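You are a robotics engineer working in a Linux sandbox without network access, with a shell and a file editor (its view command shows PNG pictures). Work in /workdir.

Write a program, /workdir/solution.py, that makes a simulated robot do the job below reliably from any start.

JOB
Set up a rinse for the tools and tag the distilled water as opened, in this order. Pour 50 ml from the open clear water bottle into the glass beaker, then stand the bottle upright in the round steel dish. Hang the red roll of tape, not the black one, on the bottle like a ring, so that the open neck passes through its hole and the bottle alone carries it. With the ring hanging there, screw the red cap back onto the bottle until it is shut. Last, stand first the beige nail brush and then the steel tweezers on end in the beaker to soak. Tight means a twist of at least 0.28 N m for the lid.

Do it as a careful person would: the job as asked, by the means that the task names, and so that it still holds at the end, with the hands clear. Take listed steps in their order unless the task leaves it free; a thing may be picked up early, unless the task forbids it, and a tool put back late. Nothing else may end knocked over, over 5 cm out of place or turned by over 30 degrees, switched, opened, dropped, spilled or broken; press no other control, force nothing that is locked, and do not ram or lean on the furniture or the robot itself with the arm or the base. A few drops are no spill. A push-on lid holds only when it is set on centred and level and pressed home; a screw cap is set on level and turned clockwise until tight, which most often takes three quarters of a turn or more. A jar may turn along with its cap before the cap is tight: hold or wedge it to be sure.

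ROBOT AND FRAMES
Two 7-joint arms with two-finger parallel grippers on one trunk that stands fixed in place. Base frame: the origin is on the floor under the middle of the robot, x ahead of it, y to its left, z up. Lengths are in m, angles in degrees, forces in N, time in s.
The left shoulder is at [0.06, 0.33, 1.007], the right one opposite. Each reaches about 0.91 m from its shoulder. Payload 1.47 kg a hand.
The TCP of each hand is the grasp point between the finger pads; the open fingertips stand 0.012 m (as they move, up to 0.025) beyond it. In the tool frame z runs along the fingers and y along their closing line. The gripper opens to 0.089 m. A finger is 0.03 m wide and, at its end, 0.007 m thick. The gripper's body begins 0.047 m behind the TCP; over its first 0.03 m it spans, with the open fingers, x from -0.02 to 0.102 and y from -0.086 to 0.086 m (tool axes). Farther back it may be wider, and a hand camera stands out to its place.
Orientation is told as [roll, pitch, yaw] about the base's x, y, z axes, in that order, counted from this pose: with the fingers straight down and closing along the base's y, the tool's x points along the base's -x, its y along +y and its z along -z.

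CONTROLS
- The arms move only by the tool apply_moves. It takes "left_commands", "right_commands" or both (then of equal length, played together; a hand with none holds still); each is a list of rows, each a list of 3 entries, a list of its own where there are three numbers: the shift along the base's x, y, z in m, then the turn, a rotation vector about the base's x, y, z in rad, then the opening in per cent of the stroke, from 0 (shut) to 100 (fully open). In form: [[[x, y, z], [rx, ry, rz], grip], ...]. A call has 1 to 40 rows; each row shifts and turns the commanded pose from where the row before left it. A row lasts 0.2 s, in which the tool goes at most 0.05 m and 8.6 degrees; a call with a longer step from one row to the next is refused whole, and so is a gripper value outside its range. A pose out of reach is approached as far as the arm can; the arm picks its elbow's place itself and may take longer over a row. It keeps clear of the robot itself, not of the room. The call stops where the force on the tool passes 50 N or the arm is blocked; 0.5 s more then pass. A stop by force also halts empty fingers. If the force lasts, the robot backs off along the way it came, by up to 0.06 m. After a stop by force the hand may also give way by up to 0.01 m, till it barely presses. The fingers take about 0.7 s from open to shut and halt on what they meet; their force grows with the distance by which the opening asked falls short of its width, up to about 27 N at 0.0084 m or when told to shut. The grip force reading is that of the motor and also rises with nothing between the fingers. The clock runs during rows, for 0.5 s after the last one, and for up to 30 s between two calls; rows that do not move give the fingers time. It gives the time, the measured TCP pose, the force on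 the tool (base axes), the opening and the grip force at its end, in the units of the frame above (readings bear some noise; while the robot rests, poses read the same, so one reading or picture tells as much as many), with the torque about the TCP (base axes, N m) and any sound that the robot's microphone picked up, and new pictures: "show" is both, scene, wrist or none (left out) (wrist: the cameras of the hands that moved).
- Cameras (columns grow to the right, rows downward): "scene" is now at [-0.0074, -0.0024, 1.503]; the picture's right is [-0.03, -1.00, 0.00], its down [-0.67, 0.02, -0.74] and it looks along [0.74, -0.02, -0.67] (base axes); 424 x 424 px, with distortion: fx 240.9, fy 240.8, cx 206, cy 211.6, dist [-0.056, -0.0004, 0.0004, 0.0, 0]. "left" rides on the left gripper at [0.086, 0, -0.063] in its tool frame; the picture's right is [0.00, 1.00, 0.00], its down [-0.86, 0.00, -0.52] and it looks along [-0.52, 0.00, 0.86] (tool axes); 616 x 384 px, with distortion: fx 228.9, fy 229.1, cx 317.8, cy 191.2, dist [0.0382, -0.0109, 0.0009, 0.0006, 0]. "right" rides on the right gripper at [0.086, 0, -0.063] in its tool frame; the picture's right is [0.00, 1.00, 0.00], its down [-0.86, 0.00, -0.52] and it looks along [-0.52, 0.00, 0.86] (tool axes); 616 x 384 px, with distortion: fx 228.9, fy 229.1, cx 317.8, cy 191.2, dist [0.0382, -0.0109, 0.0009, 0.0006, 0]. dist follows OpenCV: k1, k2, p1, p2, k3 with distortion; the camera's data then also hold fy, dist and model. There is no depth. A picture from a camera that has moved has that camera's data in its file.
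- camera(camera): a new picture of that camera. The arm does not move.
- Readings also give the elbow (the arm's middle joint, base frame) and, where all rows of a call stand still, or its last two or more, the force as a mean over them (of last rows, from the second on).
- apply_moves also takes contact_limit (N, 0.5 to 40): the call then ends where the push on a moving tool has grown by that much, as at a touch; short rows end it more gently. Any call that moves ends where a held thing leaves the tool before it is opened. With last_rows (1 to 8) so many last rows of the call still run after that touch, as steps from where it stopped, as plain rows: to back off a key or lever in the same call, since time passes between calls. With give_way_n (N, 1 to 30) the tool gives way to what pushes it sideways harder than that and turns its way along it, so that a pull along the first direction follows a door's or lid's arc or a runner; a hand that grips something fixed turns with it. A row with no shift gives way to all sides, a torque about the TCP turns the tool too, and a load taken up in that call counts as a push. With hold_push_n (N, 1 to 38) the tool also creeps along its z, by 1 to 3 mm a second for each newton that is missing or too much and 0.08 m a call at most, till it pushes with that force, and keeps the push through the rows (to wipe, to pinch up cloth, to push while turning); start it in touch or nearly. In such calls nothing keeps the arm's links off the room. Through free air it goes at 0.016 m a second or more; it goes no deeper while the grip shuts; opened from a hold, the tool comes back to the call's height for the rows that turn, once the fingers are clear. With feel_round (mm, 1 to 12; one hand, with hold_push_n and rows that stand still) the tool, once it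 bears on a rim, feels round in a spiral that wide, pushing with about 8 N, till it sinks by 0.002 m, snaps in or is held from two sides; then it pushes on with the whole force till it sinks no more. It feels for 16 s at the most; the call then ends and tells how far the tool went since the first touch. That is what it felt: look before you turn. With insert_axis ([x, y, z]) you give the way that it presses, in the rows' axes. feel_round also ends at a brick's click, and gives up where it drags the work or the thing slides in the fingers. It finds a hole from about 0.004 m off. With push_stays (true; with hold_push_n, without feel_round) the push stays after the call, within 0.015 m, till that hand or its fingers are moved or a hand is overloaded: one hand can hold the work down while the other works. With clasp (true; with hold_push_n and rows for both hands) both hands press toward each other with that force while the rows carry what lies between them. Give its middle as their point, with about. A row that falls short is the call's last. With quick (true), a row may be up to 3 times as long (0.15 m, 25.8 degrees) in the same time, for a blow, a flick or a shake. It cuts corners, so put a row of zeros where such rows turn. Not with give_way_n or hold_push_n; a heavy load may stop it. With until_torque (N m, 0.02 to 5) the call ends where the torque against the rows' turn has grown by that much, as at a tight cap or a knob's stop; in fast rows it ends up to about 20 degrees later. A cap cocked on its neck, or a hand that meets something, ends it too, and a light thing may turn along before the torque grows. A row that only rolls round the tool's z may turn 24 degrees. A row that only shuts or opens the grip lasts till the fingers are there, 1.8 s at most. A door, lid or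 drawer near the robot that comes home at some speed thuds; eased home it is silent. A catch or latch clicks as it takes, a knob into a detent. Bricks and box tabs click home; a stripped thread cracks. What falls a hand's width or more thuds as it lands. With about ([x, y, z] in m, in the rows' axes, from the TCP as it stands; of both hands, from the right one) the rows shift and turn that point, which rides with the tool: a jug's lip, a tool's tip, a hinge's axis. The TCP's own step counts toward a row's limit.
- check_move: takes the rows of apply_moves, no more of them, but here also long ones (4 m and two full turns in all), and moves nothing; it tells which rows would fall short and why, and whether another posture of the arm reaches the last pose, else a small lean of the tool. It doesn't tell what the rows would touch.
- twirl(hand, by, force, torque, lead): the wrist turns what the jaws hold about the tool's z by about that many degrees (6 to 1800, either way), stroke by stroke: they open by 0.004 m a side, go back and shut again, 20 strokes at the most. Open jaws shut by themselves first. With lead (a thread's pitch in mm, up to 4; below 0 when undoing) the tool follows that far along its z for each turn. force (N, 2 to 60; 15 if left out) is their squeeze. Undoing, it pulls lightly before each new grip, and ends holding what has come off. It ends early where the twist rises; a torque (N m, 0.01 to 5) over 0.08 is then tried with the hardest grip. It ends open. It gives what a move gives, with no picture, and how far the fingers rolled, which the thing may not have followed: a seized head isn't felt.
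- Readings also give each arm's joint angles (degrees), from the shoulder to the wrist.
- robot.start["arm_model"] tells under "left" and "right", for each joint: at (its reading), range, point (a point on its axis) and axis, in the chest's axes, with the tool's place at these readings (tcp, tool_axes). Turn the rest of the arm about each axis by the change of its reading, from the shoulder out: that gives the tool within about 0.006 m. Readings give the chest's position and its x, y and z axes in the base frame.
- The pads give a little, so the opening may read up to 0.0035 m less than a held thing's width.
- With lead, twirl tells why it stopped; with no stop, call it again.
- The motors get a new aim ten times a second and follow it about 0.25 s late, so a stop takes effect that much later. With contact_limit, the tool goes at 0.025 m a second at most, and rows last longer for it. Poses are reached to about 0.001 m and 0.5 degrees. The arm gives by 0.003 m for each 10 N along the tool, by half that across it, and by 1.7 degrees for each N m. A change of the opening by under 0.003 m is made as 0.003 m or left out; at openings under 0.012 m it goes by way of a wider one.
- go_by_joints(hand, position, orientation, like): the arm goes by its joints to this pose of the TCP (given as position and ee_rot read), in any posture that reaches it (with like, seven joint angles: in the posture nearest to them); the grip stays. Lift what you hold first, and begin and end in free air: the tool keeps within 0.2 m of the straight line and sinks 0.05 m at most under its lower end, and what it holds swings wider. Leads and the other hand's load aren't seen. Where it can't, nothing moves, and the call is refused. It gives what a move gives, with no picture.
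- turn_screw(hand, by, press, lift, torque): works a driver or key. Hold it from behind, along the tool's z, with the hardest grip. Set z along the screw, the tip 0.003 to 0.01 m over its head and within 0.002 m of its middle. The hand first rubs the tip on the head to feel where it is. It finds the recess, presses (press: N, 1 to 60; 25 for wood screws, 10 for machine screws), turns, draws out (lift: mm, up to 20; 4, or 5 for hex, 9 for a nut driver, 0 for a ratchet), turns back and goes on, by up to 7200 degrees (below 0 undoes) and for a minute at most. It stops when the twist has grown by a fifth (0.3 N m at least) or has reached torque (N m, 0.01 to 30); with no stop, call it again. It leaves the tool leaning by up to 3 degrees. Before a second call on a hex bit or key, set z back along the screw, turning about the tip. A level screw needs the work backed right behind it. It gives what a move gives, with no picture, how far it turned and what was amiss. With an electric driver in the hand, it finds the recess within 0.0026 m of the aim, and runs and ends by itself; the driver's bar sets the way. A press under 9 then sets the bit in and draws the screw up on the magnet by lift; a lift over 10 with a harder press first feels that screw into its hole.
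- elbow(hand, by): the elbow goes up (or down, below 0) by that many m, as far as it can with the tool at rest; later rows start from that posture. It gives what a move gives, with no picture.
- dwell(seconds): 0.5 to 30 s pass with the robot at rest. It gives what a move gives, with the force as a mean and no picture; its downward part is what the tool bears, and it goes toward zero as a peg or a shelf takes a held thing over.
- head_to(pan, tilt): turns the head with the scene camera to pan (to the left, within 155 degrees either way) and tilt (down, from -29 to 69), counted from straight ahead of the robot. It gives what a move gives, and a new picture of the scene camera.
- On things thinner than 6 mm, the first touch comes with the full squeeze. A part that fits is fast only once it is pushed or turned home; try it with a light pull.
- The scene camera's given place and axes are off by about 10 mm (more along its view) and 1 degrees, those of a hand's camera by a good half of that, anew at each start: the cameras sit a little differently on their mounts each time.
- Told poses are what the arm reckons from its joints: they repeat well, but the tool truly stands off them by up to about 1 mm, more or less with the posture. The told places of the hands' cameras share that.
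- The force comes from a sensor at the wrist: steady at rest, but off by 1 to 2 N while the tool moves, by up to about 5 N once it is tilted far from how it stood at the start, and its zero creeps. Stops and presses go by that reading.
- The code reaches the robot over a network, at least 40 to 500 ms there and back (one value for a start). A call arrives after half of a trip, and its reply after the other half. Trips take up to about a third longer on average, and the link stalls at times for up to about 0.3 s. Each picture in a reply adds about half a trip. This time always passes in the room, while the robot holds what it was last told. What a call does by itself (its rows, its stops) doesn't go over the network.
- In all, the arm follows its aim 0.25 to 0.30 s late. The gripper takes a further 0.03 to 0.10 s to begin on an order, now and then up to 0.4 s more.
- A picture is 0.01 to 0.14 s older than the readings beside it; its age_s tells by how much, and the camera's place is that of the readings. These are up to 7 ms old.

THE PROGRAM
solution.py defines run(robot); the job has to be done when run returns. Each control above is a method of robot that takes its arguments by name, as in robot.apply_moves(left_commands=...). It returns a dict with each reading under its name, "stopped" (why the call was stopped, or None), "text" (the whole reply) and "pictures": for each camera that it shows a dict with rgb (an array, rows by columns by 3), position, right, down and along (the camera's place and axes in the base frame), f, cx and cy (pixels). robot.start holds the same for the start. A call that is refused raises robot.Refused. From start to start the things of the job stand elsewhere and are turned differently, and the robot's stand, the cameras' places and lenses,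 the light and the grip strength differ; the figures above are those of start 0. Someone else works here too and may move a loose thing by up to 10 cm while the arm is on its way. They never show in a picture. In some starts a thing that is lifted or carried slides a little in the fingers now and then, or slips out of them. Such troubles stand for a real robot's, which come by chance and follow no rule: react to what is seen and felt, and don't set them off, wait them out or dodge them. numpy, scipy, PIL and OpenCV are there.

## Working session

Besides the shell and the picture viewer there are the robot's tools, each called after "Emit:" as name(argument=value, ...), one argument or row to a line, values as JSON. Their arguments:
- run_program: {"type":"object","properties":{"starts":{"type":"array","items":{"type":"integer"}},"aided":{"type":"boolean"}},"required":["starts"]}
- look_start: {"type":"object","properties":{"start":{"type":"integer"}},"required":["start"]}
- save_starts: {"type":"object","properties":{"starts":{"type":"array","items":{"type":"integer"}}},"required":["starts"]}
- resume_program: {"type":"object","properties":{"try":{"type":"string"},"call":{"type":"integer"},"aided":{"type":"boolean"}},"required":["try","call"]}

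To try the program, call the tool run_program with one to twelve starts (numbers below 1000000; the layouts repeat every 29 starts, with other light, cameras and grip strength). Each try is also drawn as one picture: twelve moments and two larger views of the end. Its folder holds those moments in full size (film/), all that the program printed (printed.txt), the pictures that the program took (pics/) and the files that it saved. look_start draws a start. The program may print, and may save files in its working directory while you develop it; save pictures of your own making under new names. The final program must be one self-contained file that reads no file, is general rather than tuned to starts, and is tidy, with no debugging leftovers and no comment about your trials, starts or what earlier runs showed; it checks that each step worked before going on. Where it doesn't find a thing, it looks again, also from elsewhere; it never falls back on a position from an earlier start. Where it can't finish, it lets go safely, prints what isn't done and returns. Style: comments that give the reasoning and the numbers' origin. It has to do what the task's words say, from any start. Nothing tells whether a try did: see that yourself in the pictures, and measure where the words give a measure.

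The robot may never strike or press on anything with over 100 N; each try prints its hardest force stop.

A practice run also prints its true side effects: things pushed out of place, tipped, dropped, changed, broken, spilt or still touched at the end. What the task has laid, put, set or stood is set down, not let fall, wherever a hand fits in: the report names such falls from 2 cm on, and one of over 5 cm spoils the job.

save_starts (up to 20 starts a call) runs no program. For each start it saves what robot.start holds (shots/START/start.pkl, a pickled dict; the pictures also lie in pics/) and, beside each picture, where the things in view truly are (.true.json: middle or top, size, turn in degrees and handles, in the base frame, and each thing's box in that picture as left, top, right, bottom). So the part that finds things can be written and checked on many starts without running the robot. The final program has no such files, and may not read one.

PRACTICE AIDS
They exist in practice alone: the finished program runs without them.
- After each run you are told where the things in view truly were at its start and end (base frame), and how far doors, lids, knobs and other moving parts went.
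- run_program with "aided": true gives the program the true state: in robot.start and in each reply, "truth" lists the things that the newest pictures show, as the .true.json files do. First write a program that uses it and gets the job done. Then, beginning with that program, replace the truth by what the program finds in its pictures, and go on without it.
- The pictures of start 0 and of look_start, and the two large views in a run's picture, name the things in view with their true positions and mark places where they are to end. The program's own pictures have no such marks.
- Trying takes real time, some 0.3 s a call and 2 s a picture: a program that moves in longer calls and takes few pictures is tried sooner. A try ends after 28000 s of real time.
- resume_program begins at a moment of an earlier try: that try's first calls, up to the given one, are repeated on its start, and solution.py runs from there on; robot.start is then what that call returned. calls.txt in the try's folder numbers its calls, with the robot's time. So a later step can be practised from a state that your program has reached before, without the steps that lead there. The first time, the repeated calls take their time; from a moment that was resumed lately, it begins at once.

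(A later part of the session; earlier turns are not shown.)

```bash
cd /workdir; cat src/c_find.py; cat dev/wrap.py
```

```text
# ------------------------------------------------------------------------------ finding things
# A thing is found in two steps. Its cues are correlated with a map of the bench, made from all
# views at the cue's height; then its outlines are fitted to the edges in each picture.

def ramp(value, low, high):
    return np.clip((value - low) / (high - low), 0, 1)


# Against the bench's colour, red things have a redness near 0.5, the label's stripe -0.5 and the
# brush 0.13. Steel has a yellowness near -0.1, the brush 0.12 and the floor over 0.2.
def red(view):
    return ramp(view.redness, 0.2, 0.35)


def thin_red(view):
    return cv2.dilate(ramp(view.redness, 0.1, 0.22), np.ones((3, 3)))


def thin_teal(view):
    return cv2.dilate(ramp(-view.redness, 0.11, 0.2), np.ones((3, 3)))


def steel(view):
    return ramp(-view.yellowness, 0.03, 0.07) * ramp(-abs(view.redness), -0.16, -0.11)


def beige(view):
    return (ramp(view.redness, 0.05, 0.09) * ramp(-view.redness, -0.28, -0.21)
            * ramp(view.yellowness, 0.02, 0.06) * ramp(view.redness - view.yellowness, -0.1, -0.05))


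def streak(view):
    return ramp(view.thin_dark, 0.05, 0.25)


def bare(view):
    tint = np.maximum(abs(view.redness), abs(view.yellowness))
    return ramp(-tint, -0.06, -0.035) * ramp(view.grey, 0.35, 0.5) * (1 - streak(view))


def ring(inner, outer):
    return lambda u, v: (np.hypot(u, v) >= inner) & (np.hypot(u, v) <= outer)


def slab(length, width, aside=0.0):
    return lambda u, v: (abs(u) <= length / 2) & (abs(v - aside) <= width / 2)


def border(length, width, thickness):
    return lambda u, v: (slab(length + 2 * thickness, width + 2 * thickness)(u, v)
                         & ~slab(length, width)(u, v))


def cylinder(radius, low, top):
    return np.vstack([circle(radius, low), circle(radius, top)])


def rounded(length, width, radius, z):
    arc = circle(radius, z, 20) @ turn(UP, 9)
    return arc + np.sign(arc) * [length / 2 - radius, width / 2 - radius, 0]


@dataclass(eq=False)
class Outline:
    """The silhouette of a convex body, as an edge or as a line in one of a View's images."""
    body: np.ndarray
    image: str
    contrast: float          # the least that counts; below 0 where the image rises outward
    search: callable = edge_offsets
    tolerance: float = 0.0012
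    hidden_by: np.ndarray = None    # another convex body; the part that it overlaps is left out


@dataclass(eq=False)
class Kind:
    name: str
    least: tuple             # the cue score and the outline support that it must reach
    cues: list               # (feature, height, a region that has it, a region that has not)
    outlines: list
    columns: list            # what it fills when it stands: (place along its x, radius, height)
    spheres: list = ()       # what it fills when it is carried
    long: bool = False       # whether it has a heading, along its x
    leftmost: float = 1.0    # the y beyond which the hand that needs it could not take it

    @property
    def radius(self):
        return max(abs(x) + radius for x, radius, _ in self.columns)


def red_body(radius, low, top, **more):
    return Outline(cylinder(radius, low, top), 'red_level', 0.05, **more)


# The red outlines show up to 1 mm inside the true size, as the sides shade off toward them.
BOTTLE = Kind(
    'bottle', (0.17, 0.5),
    [(thin_red, COLLAR_TOP - 0.001, ring(0.014, 0.018), ring(0.026, 0.032)),
     (thin_teal, LABEL_TOP - 0.002, ring(0.035, 0.040), ring(0.054, 0.060))],
    [red_body(COLLAR_R, COLLAR_LOW, COLLAR_TOP, hidden_by=cylinder(0.0155, COLLAR_TOP + 0.002, BOTTLE_H)),
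     # The label's top edge has its teal inside on the far half, and outside on the near half.
     *(Outline(circle(LABEL_R, LABEL_TOP, 60), 'red_level', side * 0.02,
               hidden_by=cylinder(LABEL_R, LABEL_TOP + side * 0.005, LABEL_TOP + side * 0.03))
       for side in (-1, 1))],
    [(0, BOTTLE_R, 0.18), (0, TAPE_R, 0.225), (0, CAP_R, BOTTLE_H + 0.006)],
    [[0, 0, h, BOTTLE_R] for h in (0.04, 0.07, 0.1, 0.13, SHOULDER_H)]
    + [[0, 0, 0.195, 0.023], [0, 0, 0.226, 0.018]] + [[*p, 0.01] for p in circle(0.029, 0.01, 8)])
BEAKER = Kind(
    'beaker', (0.25, 0.65),
    [(streak, BEAKER_H, ring(0.033, 0.036), ring(0.026, 0.030)),
     (streak, BEAKER_H, ring(0.033, 0.036), ring(0.040, 0.044))],
    [Outline(np.vstack([circle(0.0348, BEAKER_H), circle(0.0344, 0.093), [0.0384, 0, 0.094]]),
             'grey', 0.15, line_offsets, tolerance=0.0025)],                     # rim and spout
    [(0, BEAKER_R + 0.003, BEAKER_H)])
DISH = Kind(
    'dish', (0.3, 0.55),
    [(steel, DISH_H - 0.01, ring(0, 0.064), ring(0.082, 0.095))],
    [Outline(circle(DISH_R, DISH_H, 60), 'warm_level', -0.03)],
    [(0, DISH_R, DISH_H)])
TAPE = Kind(
    'red tape', (0.2, 0.55),
    [(red, TAPE_H, ring(0.023, 0.029), ring(0, 0.015)),
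     (red, TAPE_H, ring(0.023, 0.029), ring(0.046, 0.052))],
    [red_body(0.0306, 0.0005, TAPE_H), Outline(circle(TAPE_CORE_R, TAPE_H), 'red_level', -0.05)],
    [(0, TAPE_R, TAPE_H)],
    [[*p, 0.011] for p in circle(0.022, TAPE_H / 2, 8)])
CAP = Kind(
    'cap', (0.35, 0.55),
    [(red, CAP_H, ring(0, 0.015), ring(0.023, 0.029))],
    [Outline(np.vstack([circle(0.017), circle(0.0161, 0.0208), circle(0.0151, CAP_H)]), 'red_level', 0.05)],
    [(0, CAP_R, CAP_H)],
    [[0, 0, CAP_H / 2, 0.019]])
NAIL_BRUSH = Kind(
    'nail brush', (0.22, 0.65),
    [(beige, BRUSH[2] - 0.004, slab(0.088, 0.030), border(0.105, 0.048, 0.008))],
    [Outline(np.vstack([rounded(0.0942, 0.0354, 0.0126, z) for z in (0.017, 0.031)]
                       + [rounded(0.09, 0.0312, 0.0105, BRUSH[2])]), 'red_level', 0.02)],
    [(x, 0.02, BRUSH[2]) for x in (-0.03, -0.01, 0.01, 0.03)],
    [[x, 0, BRUSH[2] / 2, 0.021] for x in (-0.03, -0.01, 0.01, 0.03)], long=True)
STEEL_TWEEZERS = Kind(                                       # their x points to the tips
    'tweezers', (0.4, 0.68),
    [(streak, 0.004, slab(0.1, 0.007), border(0.14, 0.02, 0.006)),
     (bare, 0.004, slab(0.1, 0.008, 0.015), slab(0.1, 0.005)),
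     (bare, 0.004, slab(0.1, 0.008, -0.015), slab(0.1, 0.005))],
    [],
    [(x, 0.008, TWEEZERS[2]) for x in np.linspace(-0.055, 0.055, 8)],
    [[x, 0, TWEEZERS[2] / 2, 0.007] for x in np.linspace(-0.054, 0.054, 7)], long=True, leftmost=0.25)
KINDS = (BOTTLE, BEAKER, DISH, TAPE, CAP, NAIL_BRUSH, STEEL_TWEEZERS)

CELL = 0.002
REACH = np.array([[0.36, -0.76], [0.88, 0.76]])              # the area in which the hands can work


def bench_map(views, feature, height, area):
    """A feature on a level plane, averaged over the views, and where it was seen at all."""
    columns, rows = np.ceil((area[1] - area[0]) / CELL).astype(int)
    cells = np.array([[CELL, 0, area[0, 0]], [0, CELL, area[0, 1]], [0, 0, height], [0, 0, 1]])
    grid = np.stack([*np.meshgrid(np.arange(columns), np.arange(rows)),
                     np.ones((rows, columns))], -1).astype(np.float32)
    total, weights = np.zeros((2, rows, columns), np.float32)
    for view in views:
        warp = view.lens @ inverse(view.camera)[:3] @ cells
        value, clear = (cv2.warpPerspective(image, warp, (columns, rows),
                                            flags=cv2.INTER_LINEAR | cv2.WARP_INVERSE_MAP)
                        for image in (feature(view), view.clear))
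        depth = grid @ warp[2].astype(np.float32)
        weight = clear * (depth > 0.02) / np.maximum(depth, 0.1) ** 2     # near views are sharper
        total += value * weight
        weights += weight
    return total / (weights + 1e-6), (weights > 0.5).astype(np.float32)


def candidates(kind, views, area, floor=BENCH, count=3):
    """The poses within the area at which the kind's cues fit best, with their scores."""
    area = np.minimum(area, [1, kind.leftmost]) + [[-0.1], [0.1]]
    maps = {cue[:2]: None for cue in kind.cues}
    for feature, height in maps:
        value, seen = bench_map(views, feature, floor + height, area)
        maps[feature, height] = value / np.maximum(cv2.blur(seen, (15, 15)), 0.6)
    x, y = np.meshgrid(*[np.arange(-48, 49) * CELL] * 2)
    headings, scores = np.arange(0, 180, 6) if kind.long else [0], []
    for angle in headings:
        c, s, _ = heading(angle)
        score = 1.0
        for feature, height, *regions in kind.cues:
            has, lacks = (region(c * x + s * y, c * y - s * x) for region in regions)
            kernel = (has / has.sum() - lacks / lacks.sum()).astype(np.float32)
            rim = min(np.argmax(kernel.any(0)), np.argmax(kernel.any(1)),
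                      np.argmax(kernel.any(0)[::-1]), np.argmax(kernel.any(1)[::-1]))
            contrast = cv2.filter2D(maps[feature, height], -1, kernel[rim:97 - rim, rim:97 - rim])
            score = score * np.maximum(contrast[50:-50, 50:-50], 0)
        scores.append(score)
    best, which = np.max(scores, 0) ** (1 / len(kind.cues)), np.argmax(scores, 0)
    found = []
    for _ in range(count):
        row, column = np.unravel_index(np.argmax(best), best.shape)
        place = area[0] + 0.1 + CELL * np.array([column, row])
        found.append((best[row, column], pose([*place, floor], turn(UP, headings[which[row, column]]))))
        cv2.circle(best, (int(column), int(row)), 20, -1, -1)
    return found


def silhouette(view, body):
    """Points along the outline that a convex body shows, their pixels and outward normals."""
    # The outline is taken in a camera turned toward the body, as part of it may be out of view.
    eye = view.camera[:3, 3]
    local = (body - eye) @ axes_from(body.mean(0) - eye, view.camera[:3, 0])
    flat = view.lens[0, 0] * local[:, :2] / np.maximum(local[:, 2:], 0.005)
    a = cv2.convexHull(flat.astype(np.float32), returnPoints=False)[:, 0]
    b = np.roll(a, -1)
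    lengths = np.linalg.norm(flat[b] - flat[a], axis=1)
    ends = np.cumsum(lengths)
    marks = np.linspace(0, ends[-1], int(np.clip(ends[-1] / 3, 24, 100)), endpoint=False)
    side = np.searchsorted(ends, marks, 'right')
    edges = body[b[side]] - body[a[side]]
    points = body[b[side]] - ((ends[side] - marks) / lengths[side])[:, None] * edges
    pixels = view.project(points)
    return points, pixels, unit(view.project(points + 0.01 * edges) - pixels)[:, ::-1] * [1, -1]


def sight(view, outline, place, slack):
    """Look for an outline in a picture, up to `slack` from where it should be.

    Returns its visible points, the pixels found for them, their normals times the trust in each,
    and three amounts of outline: that found in its place, that visible, and the least worth trusting.
    """
    points, pixels, normals = silhouette(view, apply(place, outline.body))
    depth = apply(inverse(view.camera), points)[:, 2]
    visible = (depth > 0.02) & (np.min([sample(view.clear, pixels + d * normals)[:, 0]
                                        for d in (-2, 2)], 0) > 0.99)
    if outline.hidden_by is not None:
        hull = cv2.convexHull(view.project(apply(place, outline.hidden_by)).astype(np.float32))
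        visible &= [cv2.pointPolygonTest(hull, tuple(p), False) < 0 for p in pixels]
    if not visible.any():
        return None
    whole, points, pixels, normals = len(points), points[visible], pixels[visible], normals[visible]
    scale = view.lens[0, 0] / depth[visible]                             # px to the metre
    reach = round(np.clip(max(slack, outline.tolerance, 0.002) * scale.mean(), 2.5, 25) * 2) / 2
    image = np.sign(outline.contrast, dtype=np.float32) * getattr(view, outline.image)
    offsets, strength = outline.search(image, pixels, normals, reach, scale)
    found = strength > abs(outline.contrast)
    trust = found / np.sqrt(1 + (offsets / (0.35 * reach)) ** 2)
    hits = found & (abs(offsets) < np.maximum(1.5, outline.tolerance * scale))
    return (points, pixels + offsets[:, None] * normals, normals * trust[:, None],
            scale.mean() * np.array([hits.sum(), len(hits), min(0.3 * whole, 13)]))


def fit(kind, views, guess, spread, about=None, slack=0.006):
    """Fit a thing's outlines to the pictures, starting up to `slack` off.

    `spread` is how far the pose may differ from the guess (shifts, then turns in rad) in the
    frame `about`. Returns the pose and the share of the visible outline that was found on it.
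    """
    about = guess if about is None else about
    x = np.zeros(6)

    def changed(x):
        return about @ nudge(x) @ inverse(about) @ guess

    for share in (1, 0.6, 0.3, 0.15, 0):
        now = changed(x)
        sightings = [(view, *seen) for view in views for outline in kind.outlines
                     for seen in [sight(view, outline, now, slack * share)] if seen]
        if not sightings:
            return guess, 0.0
        x = gauss_newton(lambda x: np.concatenate(
            [((view.project(apply(changed(x) @ inverse(now), points)) - target) * normals).sum(1)
             for view, points, target, normals, _ in sightings]), x, np.maximum(spread, 1e-6))
    hits, shown, least = np.array([seen[-1] for seen in sightings]).T
    return changed(x), hits.sum() / max(shown.sum(), least.max())


def match_tweezers(views, guess):
    """Place the tweezers by their shade, as their thin shiny arms have no outline to rely on.

    They show as a dark spindle that begins abruptly at the closed end, and widens and fades
    toward the tips. Returns the pose and a support: the tweezers correlate with that spindle by
    0.95 or more, other thin dark things by 0.92 at the most.
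    """
    u, v = np.meshgrid(np.arange(-100, 101), np.arange(-40, 41))         # mm along and across
    points = apply(guess, np.stack([u, v, np.full(u.shape, 4)], -1) / 1000)
    total, weights = np.zeros((2, *u.shape), np.float32)
    for view in views:
        pixels = view.project(points)
        shade = cv2.GaussianBlur(sample(view.shade, pixels), (0, 0), 1)
        around = cv2.morphologyEx(shade, cv2.MORPH_CLOSE, np.ones((25, 1)))
        weight = (cv2.erode(sample(view.clear, pixels), np.ones((5, 5)))
                  / np.linalg.norm(view.camera[:3, 3] - guess[:3, 3]) ** 4)
        total += weight * np.clip((around - shade) / (abs(around) + 0.05), 0, 0.7)
        weights += weight
    u, v, found = u[20:-20, 25:-25], v[20:-20, 25:-25], []
    for angle in (flip + a for flip in (0, 180) for a in range(-10, 11)):
        c, s, _ = heading(angle)
        along, across = c * u + s * v, c * v - s * u
        spindle = (np.interp(along, [-65, -56, -28, 0, 28, 56, 64], [0, 0.26, 0.43, 0.44, 0.33, 0.11, 0])
                   * np.exp(-0.5 * (across / (5.1 + along / 43)) ** 2)).astype(np.float32)
        likeness = cv2.matchTemplate(total / (weights + 1e-6), spindle, cv2.TM_CCOEFF_NORMED)
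        _, best, _, (column, row) = cv2.minMaxLoc(likeness)
        found.append((best, angle, (column - 25) / 1000, (row - 20) / 1000))
    best, angle, x, y = max(found)
    return guess @ pose([x, y, 0], turn(UP, angle)), ramp(best, 0.8, 1)


def refine(kind, views, guess):
    """Fit a thing that rests on a level surface, at the height of the guess."""
    if kind is STEEL_TWEEZERS:
        return match_tweezers(views, guess)
    if kind is BEAKER:                           # its spout may point any way, and matters no further
        place, support = max((fit(kind, views, pose(guess[:3, 3], turn(UP, angle)),
                                  np.array([0.01, 0.01, 0, 0, 0, 0.1])) for angle in range(0, 360, 30)),
                             key=lambda fitted: fitted[1])
        return pose(place[:3, 3]), support
    return fit(kind, views, guess, np.array([0.01, 0.01, 0, 0, 0, 0.1 * kind.long]))


def find(kind, views, area, floor=BENCH):
    """Where the thing stands, or None: both its cues and its outlines have to be there."""
    best, best_merit = None, 0.0
    for score, guess in candidates(kind, views, area, floor):
        if score > kind.least[0]:
            place, support = refine(kind, views, guess)
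            if support > kind.least[1] and score * support > best_merit:
                best, best_merit = place, score * support
    return best


def track(kind, views, before):
    """Where a thing is that was last seen at `before`, or None."""
    place, support = refine(kind, views, before)
    if support >= kind.least[1]:
        return place
    # Someone may move a thing by up to 10 cm. If it is nowhere else, a poor view of it will do.
    elsewhere = find(kind, views, before[:2, 3] + [[-0.13], [0.13]], before[2, 3])
    return place if elsewhere is None and support >= 0.7 * kind.least[1] else elsewhere


def bench_area(views):
    """The corners of the bench's front part, where there is bare wood and so room for things."""
    wood = bench_map(views, bare, BENCH, REACH)[0] > 0.5
    front = np.argmax(wood.mean(0) > 0.3)
    rows = np.nonzero(wood[:, front + 10:front + 100].mean(1) > 0.3)[0]
    low = REACH[0] + CELL * np.array([front, rows[0]])
    return np.array([low, [min(low[0] + 0.36, REACH[1, 0]), REACH[0, 1] + CELL * rows[-1]]])



# ---- dev wrapper (not part of the final program)
import pickle as _pickle, sys as _sys, traceback as _tb, time as _time
_core_run, _core_fit, _core_candidates, _core_print = run, fit, candidates, print
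_NAMES = {'distilled water bottle': 'bottle', 'beaker': 'beaker', 'parts dish': 'dish', 'insulating tape': 'red tape', 'lid': 'cap', 'nail brush': 'nail brush', 'tweezers': 'tweezers'}
_MID = {'bottle': 0.1215, 'beaker': 0.095, 'dish': 0.02, 'red tape': 0.0095, 'cap': 0.011, 'nail brush': 0.017, 'tweezers': 0.0045}
_LOG = None
def _log(*a): _core_print(*a, file=_LOG, flush=True)
def _mm(v): return '(' + ','.join(f'{1000 * x:.1f}' for x in v) + ')'
def _who():
    f, names = _sys._getframe(2), []
    while f:
        n = f.f_code.co_name
        if n in ('run', '_core_run'): break
        if n not in ('call', 'command', 'play', '<listcomp>', '<genexpr>'): names.append(n)
        f = f.f_back
    return '/'.join(names[::-1])
class _Recorder:
    def __init__(s, robot):
        s.robot, s.start, s.Refused, s.n, s.calls, s.truth = robot, robot.start, robot.Refused, 0, [], {}
        s.black = None; s.keep('start', {}, robot.start)
    def keep(s, name, args, r):
        r = dict(r)
        if r.get('pictures'): r['pictures'] = {c: {k: v for k, v in p.items() if k != 'rgb'} for c, p in r['pictures'].items()}
        s.calls.append((name, args, r))
        T = r.get('truth') or []
        for t in (T['things'] if isinstance(T, dict) else T):
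            n = _NAMES.get(t['name'])
            if n and r.get('pictures'):
                c = np.array(t.get('centre', t.get('top')))
                if n == 'beaker': c[2] += 0.091
                if n == 'dish': c[2] += 0.006
                if n == 'red tape':
                    if s.black is None and t.get('yaw') == -90.0: s.black = c
                    if s.black is not None and np.linalg.norm(c - s.black) < 0.004: continue
                old = s.truth.get(n)
                if old is not None and np.linalg.norm(c - old[0]) > 0.0015 and name != 'start': _log(f'      TRUE {n} {_mm(old[0])} -> {_mm(c)} yaw {t.get("yaw")} tilt {t.get("tilt")}')
                s.truth[n] = (c, t.get('yaw'), t.get('tilt'), s.n)
    def __getattr__(s, name):
        def call(**args):
            s.n += 1
            try: r = getattr(s.robot, name)(**args)
            except s.Refused as e:
                s.calls.append((name, args, e.__class__.__name__ + str(e))); _log(s.n, _who(), name, 'REFUSED', e); raise
            h = args.get('hand') or ('left' if 'left_commands' in args else 'right'); info = ''
            if name == 'camera': info = args['camera']
            elif name == 'check_move': info = ' '.join(str(v) for k, v in r.items() if 'short' in k)[:300]
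            elif name == 'dwell':
                z = from_angles(r['right_ee_rot'])[:, 2]
                info = f"{(np.array(r['right_torque']) + np.cross(LEVER * z, r['right_ft_force'])) @ np.cross(UP, z) / LEVER:.2f} {-r['right_mean force'][2]:.2f}"
            else:
                R = from_angles(r[h + '_ee_rot'])
                info = f"{h[0]} {_mm(r[h + '_position'])} x^{np.degrees(np.arccos(np.clip(R[2, 0], -1, 1))):.1f} w{r[h + '_gripper_width'] * 1000:.1f} F{r[h + '_ft_force']} q{[round(a) for a in r[h + '_joint angles']]}".replace(', ', ',')
                if name == 'twirl': info += f" rolled {r.get('fingers rolled')} strokes {r.get('strokes')}"
            _log(s.n, f"{r.get('t', 0):.1f}", _who(), info, *(['STOP', r['stopped'][:140]] if r.get('stopped') else []), *[l for l in r.get('text', '').split('\n') if 'heard' in l])
            s.keep(name, args, r)
            return r
        return call
def run(robot):
    global _LOG, fit, candidates, print
    _LOG = open('log.txt', 'w'); rec = _Recorder(robot)
    def fit(kind, views, guess, *a, **k):
        place, support = _core_fit(kind, views, guess, *a, **k)
        mid = apply(place, _MID[kind.name] * UP); t = rec.truth.get(kind.name)
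        _log(f'      fit {kind.name} {support:.2f} at {_mm(mid)} lean {lean(place):.1f} d{_mm(place[:3, 3] - guess[:3, 3])}' + (f' err {_mm(mid - t[0])}' + '?' * (t[3] != rec.n) if t else ''))
        return place, support
    def candidates(kind, *a, **k):
        c = _core_candidates(kind, *a, **k); _log(f'      cand {kind.name}', [round(float(s), 2) for s, _ in c]); return c
    def print(*a): _core_print(*a); _log('>>>', *a)
    try: _core_run(rec)
    except Exception: _tb.print_exc(); _log(_tb.format_exc())
    _pickle.dump(rec.calls, open('calls.pkl', 'wb'))
```

```bash
cd /workdir; cat src/b_camera.py
```

```text
# ------------------------------------------------------------------------------------- cameras

class Eye:
    """What is learnt about one hand camera: how it really sits, and how it shows the bench."""

    def __init__(self):
        self.mount = np.eye(4)
        self.wood = np.ones(3, np.float32)


class View:
    """One undistorted picture of a hand camera, with the tool's pose when it was taken."""

    def __init__(self, picture, eye, tool, width):
        self.eye, self.tool, self.width = eye, tool, width
        self.lens = np.array([[picture['f'], 0, picture['cx']],
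                              [0, picture['fy'], picture['cy']], [0, 0, 1.0]])
        self.told = pose(picture['position'],
                         np.column_stack([picture[k] for k in ('right', 'down', 'along')]))
        self.size = picture['rgb'].shape[1::-1]
        maps = cv2.initUndistortRectifyMap(self.lens, np.array(picture['dist'], float), None,
                                           self.lens, self.size, cv2.CV_32FC1)
        self.rgb = cv2.remap(picture['rgb'], *maps, cv2.INTER_CUBIC, None, cv2.BORDER_REPLICATE)
        self.covered = cv2.remap(np.ones(self.size[::-1], np.float32), *maps, cv2.INTER_LINEAR)

    @property
    def camera(self):
        return self.told @ self.eye.mount

    def project(self, points, camera=None):
        p = apply(inverse(self.camera if camera is None else camera), points) @ self.lens.T
        return p[..., :2] / np.maximum(p[..., 2:], 1e-3)

    def rays(self, pixels):
        """Directions in the camera's own axes."""
        return np.c_[pixels, np.ones(len(pixels))] @ np.linalg.inv(self.lens).T

    def without(self, bodies):
        """This view, less what the bodies cover. Each is the hull of spheres (x, y, z, radius)."""
        ball = np.vstack([np.roll(circle(1.08, count=12), k, 1) for k in range(3)])
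        other = copy.copy(self)
        other.clear = self.clear.copy()
        for spheres in bodies:
            points = (spheres[:, None, :3] + (spheres[:, None, 3:] + 0.003) * ball).reshape(-1, 3)
            points = points[apply(inverse(self.camera), points)[:, 2] > 0.01]
            if len(points):
                cv2.fillConvexPoly(other.clear, cv2.convexHull(self.project(points).astype(np.int32)), 0)
        return other

    @cached_property
    def clear(self):
        """1 where the picture shows the room, 0 on the hand's own fingers."""
        mask = self.covered.copy()
        tip, inner = tip_reach(self.width), self.width / 2
        plate = [[x, y, z] for x in (-0.016, 0.016) for y in (inner - 0.001, inner + 0.014)
                 for z in (tip - 0.002, tip - 0.05)]
        link = [[x, y, z] for x in (-0.012, 0.016)
                for y, z in ((inner - 0.004, tip - 0.045), (inner + 0.016, tip - 0.04),
                             (0.06 + 0.6 * inner, tip - 0.075), (inner - 0.004, tip - 0.07))]
        for part in (plate, link):
            for side in (1, -1):
                pixels = self.project(apply(self.tool, np.array(part) * [1, side, 1]))
                cv2.fillConvexPoly(mask, cv2.convexHull(pixels.astype(np.int32)), 0)
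        return mask

    # Colours are divided by that of the bench, which cancels the camera's cast: bare wood then
    # has equal channels in light and in shadow.
    @cached_property
    def colour(self):
        return cv2.GaussianBlur(self.rgb.astype(np.float32), (0, 0), 0.7) / self.eye.wood

    @cached_property
    def grey(self):
        return self.colour.mean(2)

    @cached_property
    def redness(self):
        r, g = self.colour[..., 0], self.colour[..., 1]
        return (r - g) / (r + g + 0.1)

    @cached_property
    def yellowness(self):
        g, b = self.colour[..., 1], self.colour[..., 2]
        return (g - b) / (g + b + 0.1)

    @cached_property
    def red_level(self):
        """Unlike the ratio above this is linear, so a blurred edge stays in its place."""
        return self.colour[..., 0] - self.colour[..., 1]

    @cached_property
    def warm_level(self):
        return self.colour[..., 0] - self.colour[..., 2]

    @cached_property
    def shade(self):
        """Lower than the wood's both where steel is dark and where it glints, white as it is."""
        return self.colour[..., 0] + self.warm_level

    @cached_property
    def thin_dark(self):
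        """By what share a line of up to 9 px is darker than its surroundings."""
        around = cv2.morphologyEx(self.grey, cv2.MORPH_CLOSE,
                                  cv2.getStructuringElement(cv2.MORPH_ELLIPSE, (9, 9)))
        return (around - self.grey) / (around + 0.05)


def sample(image, pixels):
    pixels = pixels.astype(np.float32).reshape(len(pixels), -1, 2)
    return cv2.remap(image, pixels, None, cv2.INTER_LINEAR)


def edge_offsets(image, pixels, normals, reach, scale=None):
    """How far along each normal the image falls most steeply (in px), and by how much."""
    steps = np.arange(-reach - 1.5, reach + 1.6, 0.5)
    profile = sample(image, pixels[:, None] + steps[:, None] * normals[:, None])
    fall = profile[:, :-4] - profile[:, 4:]
    return peak_offsets(fall, steps[2:-2], reach)


def line_offsets(image, pixels, normals, reach, scale):
    """How far along each normal a dark line of 2 mm lies (in px), and by what share it is darker."""
    steps = np.arange(-reach - 0.5, reach + 0.6, 0.5)
    half = 0.001 * scale[:, None]

    def profile(aside):
        return sample(image, pixels[:, None] + (steps + aside)[..., None] * normals[:, None])

    middle = (profile(-0.6 * half) + profile(0 * half) + profile(0.6 * half)) / 3
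    beside = np.array([profile(side * (1.3 * half + 2.5)) for side in (1, -1)])
    darker = (beside.min(0) + beside.mean(0) - 2 * middle) / (beside.sum(0) + 0.1)
    # The lens spreads a line over some 3 px, so a thinner one looks paler than it is.
    return peak_offsets(darker * np.clip(1.5 / half, 1, 2.5), steps, reach)


def peak_offsets(response, steps, reach):
    """The best local peak of each row, nearer ones preferred, to a fraction of a step."""
    before, middle, after = response[:, :-2], response[:, 1:-1], response[:, 2:]
    peaks = np.where((middle >= before) & (middle > after), middle, 0)
    best = np.argmax(peaks * (1 - 0.5 * (steps[1:-1] / reach) ** 2), 1)
    rows = np.arange(len(best))
    a, b, c = before[rows, best], middle[rows, best], after[rows, best]
    fraction = np.clip(0.5 * (a - c) / np.minimum(a - 2 * b + c, -1e-9), -0.5, 0.5)
    return steps[1:-1][best] + fraction * (steps[1] - steps[0]), peaks[rows, best]


def gauss_newton(residuals, x, spread):
    """One least-squares step. Both the residuals and x / spread count as unit normal errors."""
    r = residuals(x)
    slopes = np.stack([(residuals(x + 0.01 * d) - r) / 0.01 for d in np.diag(spread)], 1)
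    return x - spread * np.linalg.solve(slopes.T @ slopes + np.eye(len(x)),
                                        slopes.T @ r + x / spread)


def match_features(views):
    """Points of the bench seen in several views: each sighting's point, view and ray."""
    sift = cv2.SIFT_create(1500, contrastThreshold=0.02, enable_precise_upscale=True)
    rays, codes = [], []
    for view in views:
        keys, code = sift.detectAndCompute(cv2.cvtColor(view.rgb, cv2.COLOR_RGB2GRAY), None)
        sharp = np.array([k.size < 12 for k in keys])
        rays.append(view.rays(np.array([k.pt for k in keys]))[sharp])
        codes.append(np.sqrt(code / code.sum(1, keepdims=True))[sharp])
    first = np.cumsum([0] + [len(r) for r in rays])
    pairs = []
    for i, one in enumerate(views):
        for j, other in enumerate(views[:i]):
            likeness = codes[i] @ codes[j].T
            b, best = likeness.argmax(1), likeness.max(1)
            mutual = likeness.argmax(0)[b] == np.arange(len(b))
            likeness[np.arange(len(b)), b] = -1
            a = np.nonzero(mutual & (1 - best < 0.64 * (1 - likeness.max(1))))[0]   # ratio 0.8
            b = b[a]
            # Keep the pairs whose rays meet near the bench, within twice the cameras' error.
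            u, v = rays[i][a] @ one.told[:3, :3].T, rays[j][b] @ other.told[:3, :3].T
            base, normal = other.told[:3, 3] - one.told[:3, 3], np.cross(u, v)
            s, t = ((np.cross(base, w) * normal).sum(1) / ((normal ** 2).sum(1) + 1e-12)
                    for w in (v, u))
            point = one.told[:3, 3] + u * s[:, None]
            miss = np.linalg.norm(u * s[:, None] - base - v * t[:, None], axis=1)
            good = ((miss < 0.025) & (abs(point[:, 2] - BENCH - 0.07) < 0.13)
                    & (np.minimum(s, t) > 0.15) & (np.maximum(s, t) < 0.8))
            pairs.append(np.c_[a[good] + first[i], b[good] + first[j]])
    pairs = np.vstack(pairs)
    graph = coo_matrix((np.ones(len(pairs)), pairs.T), (first[-1], first[-1]))
    label = connected_components(graph, directed=False)[1]
    seen_in = np.repeat(np.arange(len(views)), np.diff(first))
    sightings = np.bincount(label)
    distinct = np.bincount(np.unique(np.c_[label, seen_in], axis=0)[:, 0])
    keep = ((sightings >= 2) & (sightings == distinct))[label]
    return np.unique(label[keep], return_inverse=True)[1], seen_in[keep], np.vstack(rays)[keep]


def finger_outline():
    """Points on the outline of the open fingers, in tool axes, and points just outside it.

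    The figures are the edges as they show in calibrated pictures: the pad's end and its lower
    edge, then the end and the outer edge of the face toward the camera.
    """
    edges = [([9.5, 44.15, 10.1], [-8.5, 44.15, 10.1], [0, 0, 1], 8),
             ([-14.3, 44.15, 3.2], [-14.3, 44.15, -16.8], [-1, 0, 0], 10),
             ([15.5, 47, 9.55], [15.5, 49.5, 9.55], [0, 0, 1], 3),
             ([15.5, 51.31, 5.2], [15.5, 51.31, -1.8], [0, 1, 0], 5)]
    points = np.vstack([np.linspace(a, b, n) for a, b, _, n in edges])
    outside = points + np.vstack([[out] * n for _, _, out, n in edges])
    along = points + np.vstack([[unit(np.subtract(b, a))] * n for a, b, _, n in edges])
    return [np.vstack([p, p * [1, -1, 1]]) / 1000 for p in (points, along, outside)]


def calibrate(views):
    """Find how the two cameras really sit on their hands, from views with open fingers.

    The rays to each matched point must meet, and each camera must see its own fingers where
    they are. The first fixes the far field, the second the near field where the grasps happen.
    """
    eyes = list(dict.fromkeys(view.eye for view in views))
    owner = np.array([eyes.index(view.eye) for view in views])
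    point, seen_in, rays = match_features(views)
    told = np.array([view.told for view in views])
    focal = views[0].lens[0, 0]

    def misses(x, weight):
        # Besides the two mounts, each view has its own small error: that of the arm's pose.
        six = x[:12].reshape(2, 6)[owner] + x[12:].reshape(-1, 6)
        origin = (told[:, :3, 3] + np.einsum('vij,vj->vi', told[:, :3, :3], six[:, :3]))[seen_in]
        axes = (told[:, :3, :3] @ Rotation.from_rotvec(six[:, 3:]).as_matrix())[seen_in]
        d = unit(np.einsum('nij,nj->ni', axes, rays))
        across = (np.eye(3) - d[:, :, None] * d[:, None]) * weight[:, None, None]
        terms = np.concatenate([across, across @ origin[..., None]], 2).reshape(-1, 12)
        sums = np.stack([np.bincount(point, t) for t in terms.T], 1).reshape(-1, 3, 4)
        places = np.linalg.solve(sums[..., :3] + 1e-9 * np.eye(3), sums[..., 3:])[..., 0]
        local = np.einsum('nij,ni->nj', axes, places[point] - origin)
        return (local[:, :2] / local[:, 2:] - rays[:, :2]) * focal, local[:, 2]

    def finger_edges(k, x, reach):
        # The brightest of all views shows the black fingers against a light ground.
        own = [view for view in views if view.eye is eyes[k]]
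        view, camera = own[-1], own[-1].told @ nudge(x[6 * k:6 * k + 6])
        points, along, outside = (apply(view.tool, p) for p in finger_outline())
        pixels = view.project(points, camera)
        normals = unit(view.project(along, camera) - pixels)[:, ::-1] * [1, -1]
        normals *= np.sign(((view.project(outside, camera) - pixels) * normals).sum(1))[:, None]
        dark = -np.max([v.rgb.mean(2, dtype=np.float32) for v in own], 0)
        offsets, strength = edge_offsets(dark, pixels, normals, reach)
        target = pixels + offsets[:, None] * normals
        trust = (strength > 15) / np.sqrt(1 + (offsets / (0.4 * reach)) ** 2)
        return lambda x: trust * ((view.project(
            points, view.told @ nudge(x[6 * k:6 * k + 6])) - target) * normals).sum(1)

    spread = np.r_[np.tile([0.004, 0.004, 0.008] + [0.008] * 3, 2),
                   np.tile([0.0004] * 3 + [0.0007] * 3, len(views))]
    x, weight = np.zeros(len(spread)), np.ones(len(point))
    # Each round tolerates less (px). The fingers join in once they are near enough to be found.
    for scale, reach in ((4, 0), (2, 0), (1, 14), (1, 9), (0.6, 5), (0.4, 3), (0.4, 3), (0.4, 3)):
        miss, depth = misses(x, weight)
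        trust = 1 / (1 + (miss ** 2).sum(1) / scale ** 2) ** (1 if scale > 0.5 else 2)
        weight = trust * (0.4 / np.maximum(depth, 0.1)) ** 2 + 1e-6
        fingers = [finger_edges(k, x, reach) for k in range(2) if reach]
        x = gauss_newton(lambda x: np.concatenate(
            [(misses(x, weight)[0] * np.sqrt(trust)[:, None]).ravel()] + [f(x) for f in fingers]) / 0.3,
            x, spread)
    for k, eye in enumerate(eyes):
        eye.mount = nudge(x[6 * k:6 * k + 6])
    return int((np.linalg.norm(misses(x, weight)[0], axis=1) < 0.5).sum())


def learn_wood(views):
    """Most of the bench within the arms' reach is bare, so its median colour is the wood's."""
    grid = np.stack(np.meshgrid(np.arange(0.5, 0.76, 0.005), np.arange(-0.45, 0.6, 0.005),
                                [BENCH]), -1).reshape(-1, 3)
    for eye in {view.eye for view in views}:
        colours = []
        for view in (v for v in views if v.eye is eye):
            pixels = view.project(grid)
            colours.append(sample(view.rgb, pixels)[sample(view.clear, pixels) > 0.99])
        colours = np.vstack(colours).astype(np.float32) + 1
        level = colours.mean(1, keepdims=True)
        eye.wood = np.median(colours / level, 0) * np.median(level)
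```

```bash
cd /workdir; cat dev/rp.py; cat dev/ed.py; cat dev/core.py; cat dev/lg.sh; cat dev/t28.py; cat dev/t12.py
```

```text
from core import *
class Run:
    def __init__(s,d):
        s.d=d=d if d.startswith('/') else '/workdir/runs/'+d; s.calls=pickle.load(open(d+'/calls.pkl','rb')); s.eyes={h:Eye() for h in HANDS}; s.state=[]; cur={}
        for n,a,r in s.calls:
            if isinstance(r,dict): cur={**cur,**r}
            s.state.append(cur)
        try: cal=pickle.load(open(d+'/cal.pkl','rb'))
        except FileNotFoundError:
            V=[s.view(i,h) for i in range(5) for h in HANDS]; calibrate(V); learn_wood(V); cal={h:(e.mount,e.wood) for h,e in s.eyes.items()}; pickle.dump(cal,open(d+'/cal.pkl','wb'))
        for h in HANDS: s.eyes[h].mount,s.eyes[h].wood=cal[h]
    def file(s,i,h):
        idx=[j for j,c in enumerate(s.calls) if isinstance(c[2],dict) and h in (c[2].get('pictures') or {})]
        F=sorted(glob.glob(f'{s.d}/pics/*_{h}.png')); assert len(F)==len(idx),(len(F),len(idx)); return F[idx.index(i)]
    def pic(s,i,h): return dict(s.calls[i][2]['pictures'][h],rgb=cv2.imread(s.file(i,h))[...,::-1].copy())
    def view(s,i,h=None):
        h=h or s.calls[i][1]['camera']; r=s.state[i]
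        return View(s.pic(i,h),s.eyes[h],pose(r[h+'_position'],from_angles(r[h+'_ee_rot'])),r[h+'_gripper_width'])
    def looks(s): return [i for i,c in enumerate(s.calls) if c[0]=='camera']
    def truth(s,i,k):
        tt=[t for t in tr(s.calls[i][2]) if t['name']==NAMES[k] and not(k is TAPE and t['yaw']==-90.0)]
        return tt[0] if tt else None
    def place(s,i,k):
        t=s.truth(i,k)
        if t is None: return None
        if k in (BEAKER,DISH): return pose([*t['top'][:2],BENCH])
        return pose(np.array(t['centre'])-[0,0,t['size'][2]/2],turn(UP,t['yaw']*k.long))
def sub(f,a,b):
    f='/workdir/src/'+f; s=open(f).read(); assert s.count(a)==1,(f,a,s.count(a)); open(f,'w').write(s.replace(a,b))
def cut(f,a,b,new):
    f='/workdir/src/'+f; s=open(f).read(); assert s.count(a)==1,(f,a,s.count(a)); i=s.index(a); j=s.index(b,i+1) if b else len(s); open(f,'w').write(s[:i]+new+s[j:])
import glob,os,sys,pickle,time,json
_src=''.join(open(f).read() for f in sorted(glob.glob('/workdir/src/*.py')))
open('/tmp/core_built.py','w').write(_src)
sys.path.insert(0,'/tmp')
from core_built import *
import core_built as C
np.set_printoptions(precision=2,suppress=True,linewidth=180)
def tr(rep):
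    t=rep['truth']
    return t['things'] if isinstance(t,dict) else t
def mkviews(L,eyes=None):
    eyes=eyes or {h:Eye() for h in HANDS}
    return [View(r['pictures'][h],eyes[h],pose(r[h+'_position'],from_angles(r[h+'_ee_rot'])),r[h+'_gripper_width']) for r in L for h in HANDS],eyes
def survey_views(f):
    L=pickle.load(open(f,'rb')); V,eyes=mkviews(L); cal=pickle.load(open('/workdir/dev/cal2.pkl','rb'))
    key=[k for k in cal if k.split('/')[-2]==f.split('/')[-2]][0]
    for h in HANDS: eyes[h].mount,eyes[h].wood=cal[key][h]
    return L,V
NAMES={BOTTLE:'distilled water bottle',BEAKER:'beaker',DISH:'parts dish',TAPE:'insulating tape',CAP:'lid',NAIL_BRUSH:'nail brush',STEEL_TWEEZERS:'tweezers'}
def overlay(v,kind,p,size=260,pad=1.5,label=''):
    B=np.vstack([apply(p,o.body) for o in kind.outlines])
    uv=np.clip(v.project(B[apply(inverse(v.camera),B)[:,2]>0.015]),0,v.size)
    if not len(uv) or np.ptp(uv,axis=0).max()<3: return np.zeros((size,size,3),np.uint8)
    c=(uv.min(0)+uv.max(0))/2; r=np.ptp(uv,axis=0).max()/2*pad; s=size/(2*r)
    M=np.array([[s,0,size/2-s*c[0]],[0,s,size/2-s*c[1]]]); im=cv2.warpAffine(v.rgb,M,(size,size),flags=cv2.INTER_CUBIC)
    for o in kind.outlines:
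        for q in np.clip(silhouette(v,apply(p,o.body))[1],-999,1999): cv2.circle(im,tuple(((q@M[:,:2].T+M[:,2])*16).astype(int)),12,(0,255,0),-1,cv2.LINE_AA,4)
    cv2.putText(im,label,(2,12),0,0.4,(255,255,0)); return im
def sheet(ims,cols,path='/workdir/v/a.png'):
    ims=list(ims)
    while len(ims)%cols: ims.append(np.zeros_like(ims[0]))
    cv2.imwrite(path,np.vstack([np.hstack(ims[i:i+cols]) for i in range(0,len(ims),cols)])[...,::-1])
def true_pose(T,k,near=None):
    tt=[t for t in T if t['name']==NAMES[k] and (k is not TAPE or t['size'][0]>0.058)]
    if not tt: return None
    t=tt[0]; return pose([*t.get('centre',t.get('top'))[:2],BENCH],turn(UP,t['yaw']))
#!/bin/sh
# lg.sh run from to : log lines of calls from..to, short
awk -v a=$2 -v b=$3 '/^[0-9]+ /{n=$1} n>=a && n<=b' /workdir/runs/$1/log.txt | grep -v 'can_reach $' | sed 's/ q\[.*\]//; s/the force on the tool changed by as much as was asked.*/touch/; s/[a-z_]*\/\([a-z_]*\/[a-z_]*\) /\1 /' | cut -c1-${W:-170}
# tweezers rectified at their true place: all views
from rp import *
def strip(v,P,z=.004,s=.0005):
    a,b=np.arange(-.085,.085,s),np.arange(-.018,.018,s); pts=apply(P,np.stack(np.meshgrid(a,b,z),-1)[:,:,0]); px=v.project(pts).astype(np.float32)
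    im=np.clip(cv2.remap(v.colour,px,None,cv2.INTER_CUBIC)*170,0,255).astype(np.uint8); return im,sample(v.clear,px).mean()
if __name__=='__main__':
  ims=[]
  for d in ['011_start205']:
    r=Run(d)
    for i in (202,206,208,212,215,219,222,224):
        v=r.view(i); P=r.place(i,STEEL_TWEEZERS); im,_=strip(v,P); cv2.putText(im,str(i),(2,10),0,.35,(255,255,0)); ims.append(im)
  for f in sorted(glob.glob('/workdir/runs/006*/log.pkl')):
    L,V=survey_views(f); P=true_pose(tr(L[2])+tr(L[3])+tr(L[4])+tr(L[1]),STEEL_TWEEZERS)
    S=sorted([(np.linalg.norm(v.camera[:3,3]-P[:3,3]),n) for n,v in enumerate(V) if strip(v,P)[1]>.99])[:2]
    for dd,n in S: im,_=strip(V[n],P); cv2.putText(im,f'{f[-10:-8]} {dd:.2f}',(2,10),0,.35,(255,255,0)); ims.append(im)
  sheet(ims,4)
from rp import *
sets=[]
for f in sorted(glob.glob('/workdir/runs/006_*/log.pkl')):
    L,V=survey_views(f); sets.append((f.split('/')[-2],V[2:],[t for r in L for t in tr(r)]))
for d in sorted(glob.glob('/workdir/runs/01[0-9]_*')):
    r=Run(d)
    if 'truth' in r.calls[1][2]: sets.append((d.split('/')[-1],[r.view(i,h) for i in range(1,5) for h in HANDS],[t for i in range(1,5) for t in tr(r.calls[i][2])]))
K=[k for k in KINDS if len(sys.argv)<2 or k.name in sys.argv[1:]]
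R={k:[] for k in K}
for n,V,T in sets:
    area=bench_area(V)
    for k in K:
        P=[np.array(t.get('centre',t.get('top'))[:2]) for t in T if t['name'] in (NAMES[k],'lab '+NAMES[k])] or [np.zeros(2)]
        tru,fal=(0,0,99),(0,0)
        for sc,g in candidates(k,V,area):
            p,s=refine(k,V,g); e=min(np.linalg.norm(p[:2,3]-q) for q in P)
            if e<0.012: tru=max(tru,(sc,s,e*1000))
            elif sc*s>fal[0]*fal[1]: fal=(sc,s)
        R[k].append(tru+fal)
for k in K: print(k.name,k.least); print(np.array(R[k]).T)
```

```bash
cd /workdir/dev; export OMP_NUM_THREADS=1 OPENBLAS_NUM_THREADS=1; cat inhand.py; cat t34.py; cat t44.py; grep -h '>>>' ../runs/012*/log.txt
```

```text
# collect in-hand looks: (run, call, kind, view, true centre, true tilt, nominal grasp, first?)
from rp import *
MID={BOTTLE:.1215,TAPE:.0095,CAP:.011,NAIL_BRUSH:.017}
def chains(pattern,kinds=(BOTTLE,TAPE,CAP,NAIL_BRUSH)):
    for d in sorted(glob.glob('/workdir/runs/'+pattern)):
        R=Run(d); log=open(d+'/log.txt').read().split('\n'); who={int(l.split()[0]):l.split()[2] for l in log if l[:1].isdigit() and len(l.split())>2}
        last={}; chain=None
        for i,(n,a,r) in enumerate(R.calls):
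            if not isinstance(r,dict): continue
            if r.get('pictures') and 'truth' in r and chain is None:
                for k in kinds:
                    t=R.truth(i,k)
                    if t and t['tilt']<2: last[k]=R.place(i,k)
            if '/seize/' in who.get(i,'') and 'take' in who[i]:
                h='left' if 'left_commands' in a else 'right'; w=r[h+'_gripper_width']; T=pose(r[h+'_position'],from_angles(r[h+'_ee_rot']))
                for k in kinds:
                    if k in last and abs(w-GRIPS[k].width)<.004 and apart(last[k],T)<.06: chain=(k,h,inverse(T)@last[k],[])
            elif chain:
                k,h,g,L=chain
                if abs(R.state[i][h+'_gripper_width']-GRIPS[k].width)>.004 or 'twirl'==n:
                    if L: yield d[-12:],k,g,L
                    chain=None
                elif n=='camera' and a['camera']==h and 'truth' in r and R.truth(i,k): L.append((i,R.view(i),R.truth(i,k)))
from inhand import *
SP=lambda p:np.array([.005,.001,.005,0,p,0])
def old(k,v,thing):
    slid,turned=(fit(k,[v],thing,SP(p),v.tool@pose(.012*UP),slack=.008) for p in (0,.1))
    return turned if turned[1]>slid[1]+.2 else slid
def free(k,v,thing,s=.1): return fit(k,[v],thing,SP(s),v.tool@pose(.012*UP),slack=.008)
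def multi(k,v,thing):
    pads=v.tool@pose(.012*UP)
    slid=max((fit(k,[v],shifted(thing,v.tool[:3,:3]@[x,0,z]),SP(0),pads,slack=.006) for x,z in ((0,0),(.006,0),(-.006,0),(0,.006),(0,-.006))),key=lambda f:f[1])
    turned=fit(k,[v],slid[0],SP(.1),pads,slack=.006)
    return turned if turned[1]>slid[1]+.05 else slid
for d,k,g0,L in chains(sys.argv[1],[eval(x) for x in sys.argv[2].split(',')]):
    print(d,k.name,[i for i,_,_ in L],'true tilt',[t['tilt'] for _,_,t in L])
    for f in [eval(x) for x in sys.argv[3].split(',')]:
        g=g0; out=[]
        for i,v,t in L:
            p,s=f(k,v,v.tool@g)
            if s>.4: g=inverse(v.tool)@p
            p=v.tool@g; e=(apply(p,MID[k]*UP)-t['centre'])@v.tool[:3,:3]*1000
            pitch=np.degrees(difference(g0,g)[1][1])
            out.append(f'{s:.2f} ({e[0]:.0f},{e[2]:.0f}) {pitch:+.1f}')
        print('   ',f.__name__.ljust(6),' | '.join(out))
from rp import *
ims=[]
for d,i in (('012_start203',86),('012_start205',85),('012_start206',76),('011_start207',94),('011_start208',93),('011_start208',90)):
    R=Run(d); v=R.view(i); t=R.truth(i,BOTTLE); c=v.project(np.array(t['centre'])-.06*UP); k=2.6
    M=np.array([[-k,0,250+k*c[0]],[0,-k,250+k*c[1]]]); ims.append(cv2.warpAffine(v.rgb,M,(500,500),flags=cv2.INTER_CUBIC))
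sheet(ims,3)
>>> poured 49 ml
>>> done
>>> pour 50 ml into the beaker: the beaker is not where it was
>>> pour 50 ml into the beaker: the beaker is not where it was
>>> pour 50 ml into the beaker: the beaker is not where it was
>>> pour 50 ml into the beaker: the beaker is not where it was
>>> pour 50 ml into the beaker: the beaker is not where it was
>>> pour 50 ml into the beaker: the beaker is not where it was
>>> poured 50 ml
>>> stand the nail brush in the beaker: the nail brush slipped out of the fingers
>>> done
>>> poured 54 ml
>>> done
>>> poured 50 ml
>>> stand the nail brush in the beaker: the nail brush has moved
>>> stand the nail brush in the beaker: the nail brush has moved
>>> stand the tweezers in the beaker: the tweezers is not where it was
>>> stand the tweezers in the beaker: the tweezers is not where it was
>>> stand the tweezers in the beaker: the tweezers is not where it was
>>> stand the tweezers in the beaker: the tweezers is not where it was
>>> stand the tweezers in the beaker: the tweezers is not where it was
>>> stand the tweezers in the beaker: the tweezers is not where it was
>>> stand the tweezers in the beaker: the tweezers is not where it was
>>> not done: stand the tweezers in the beaker
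```

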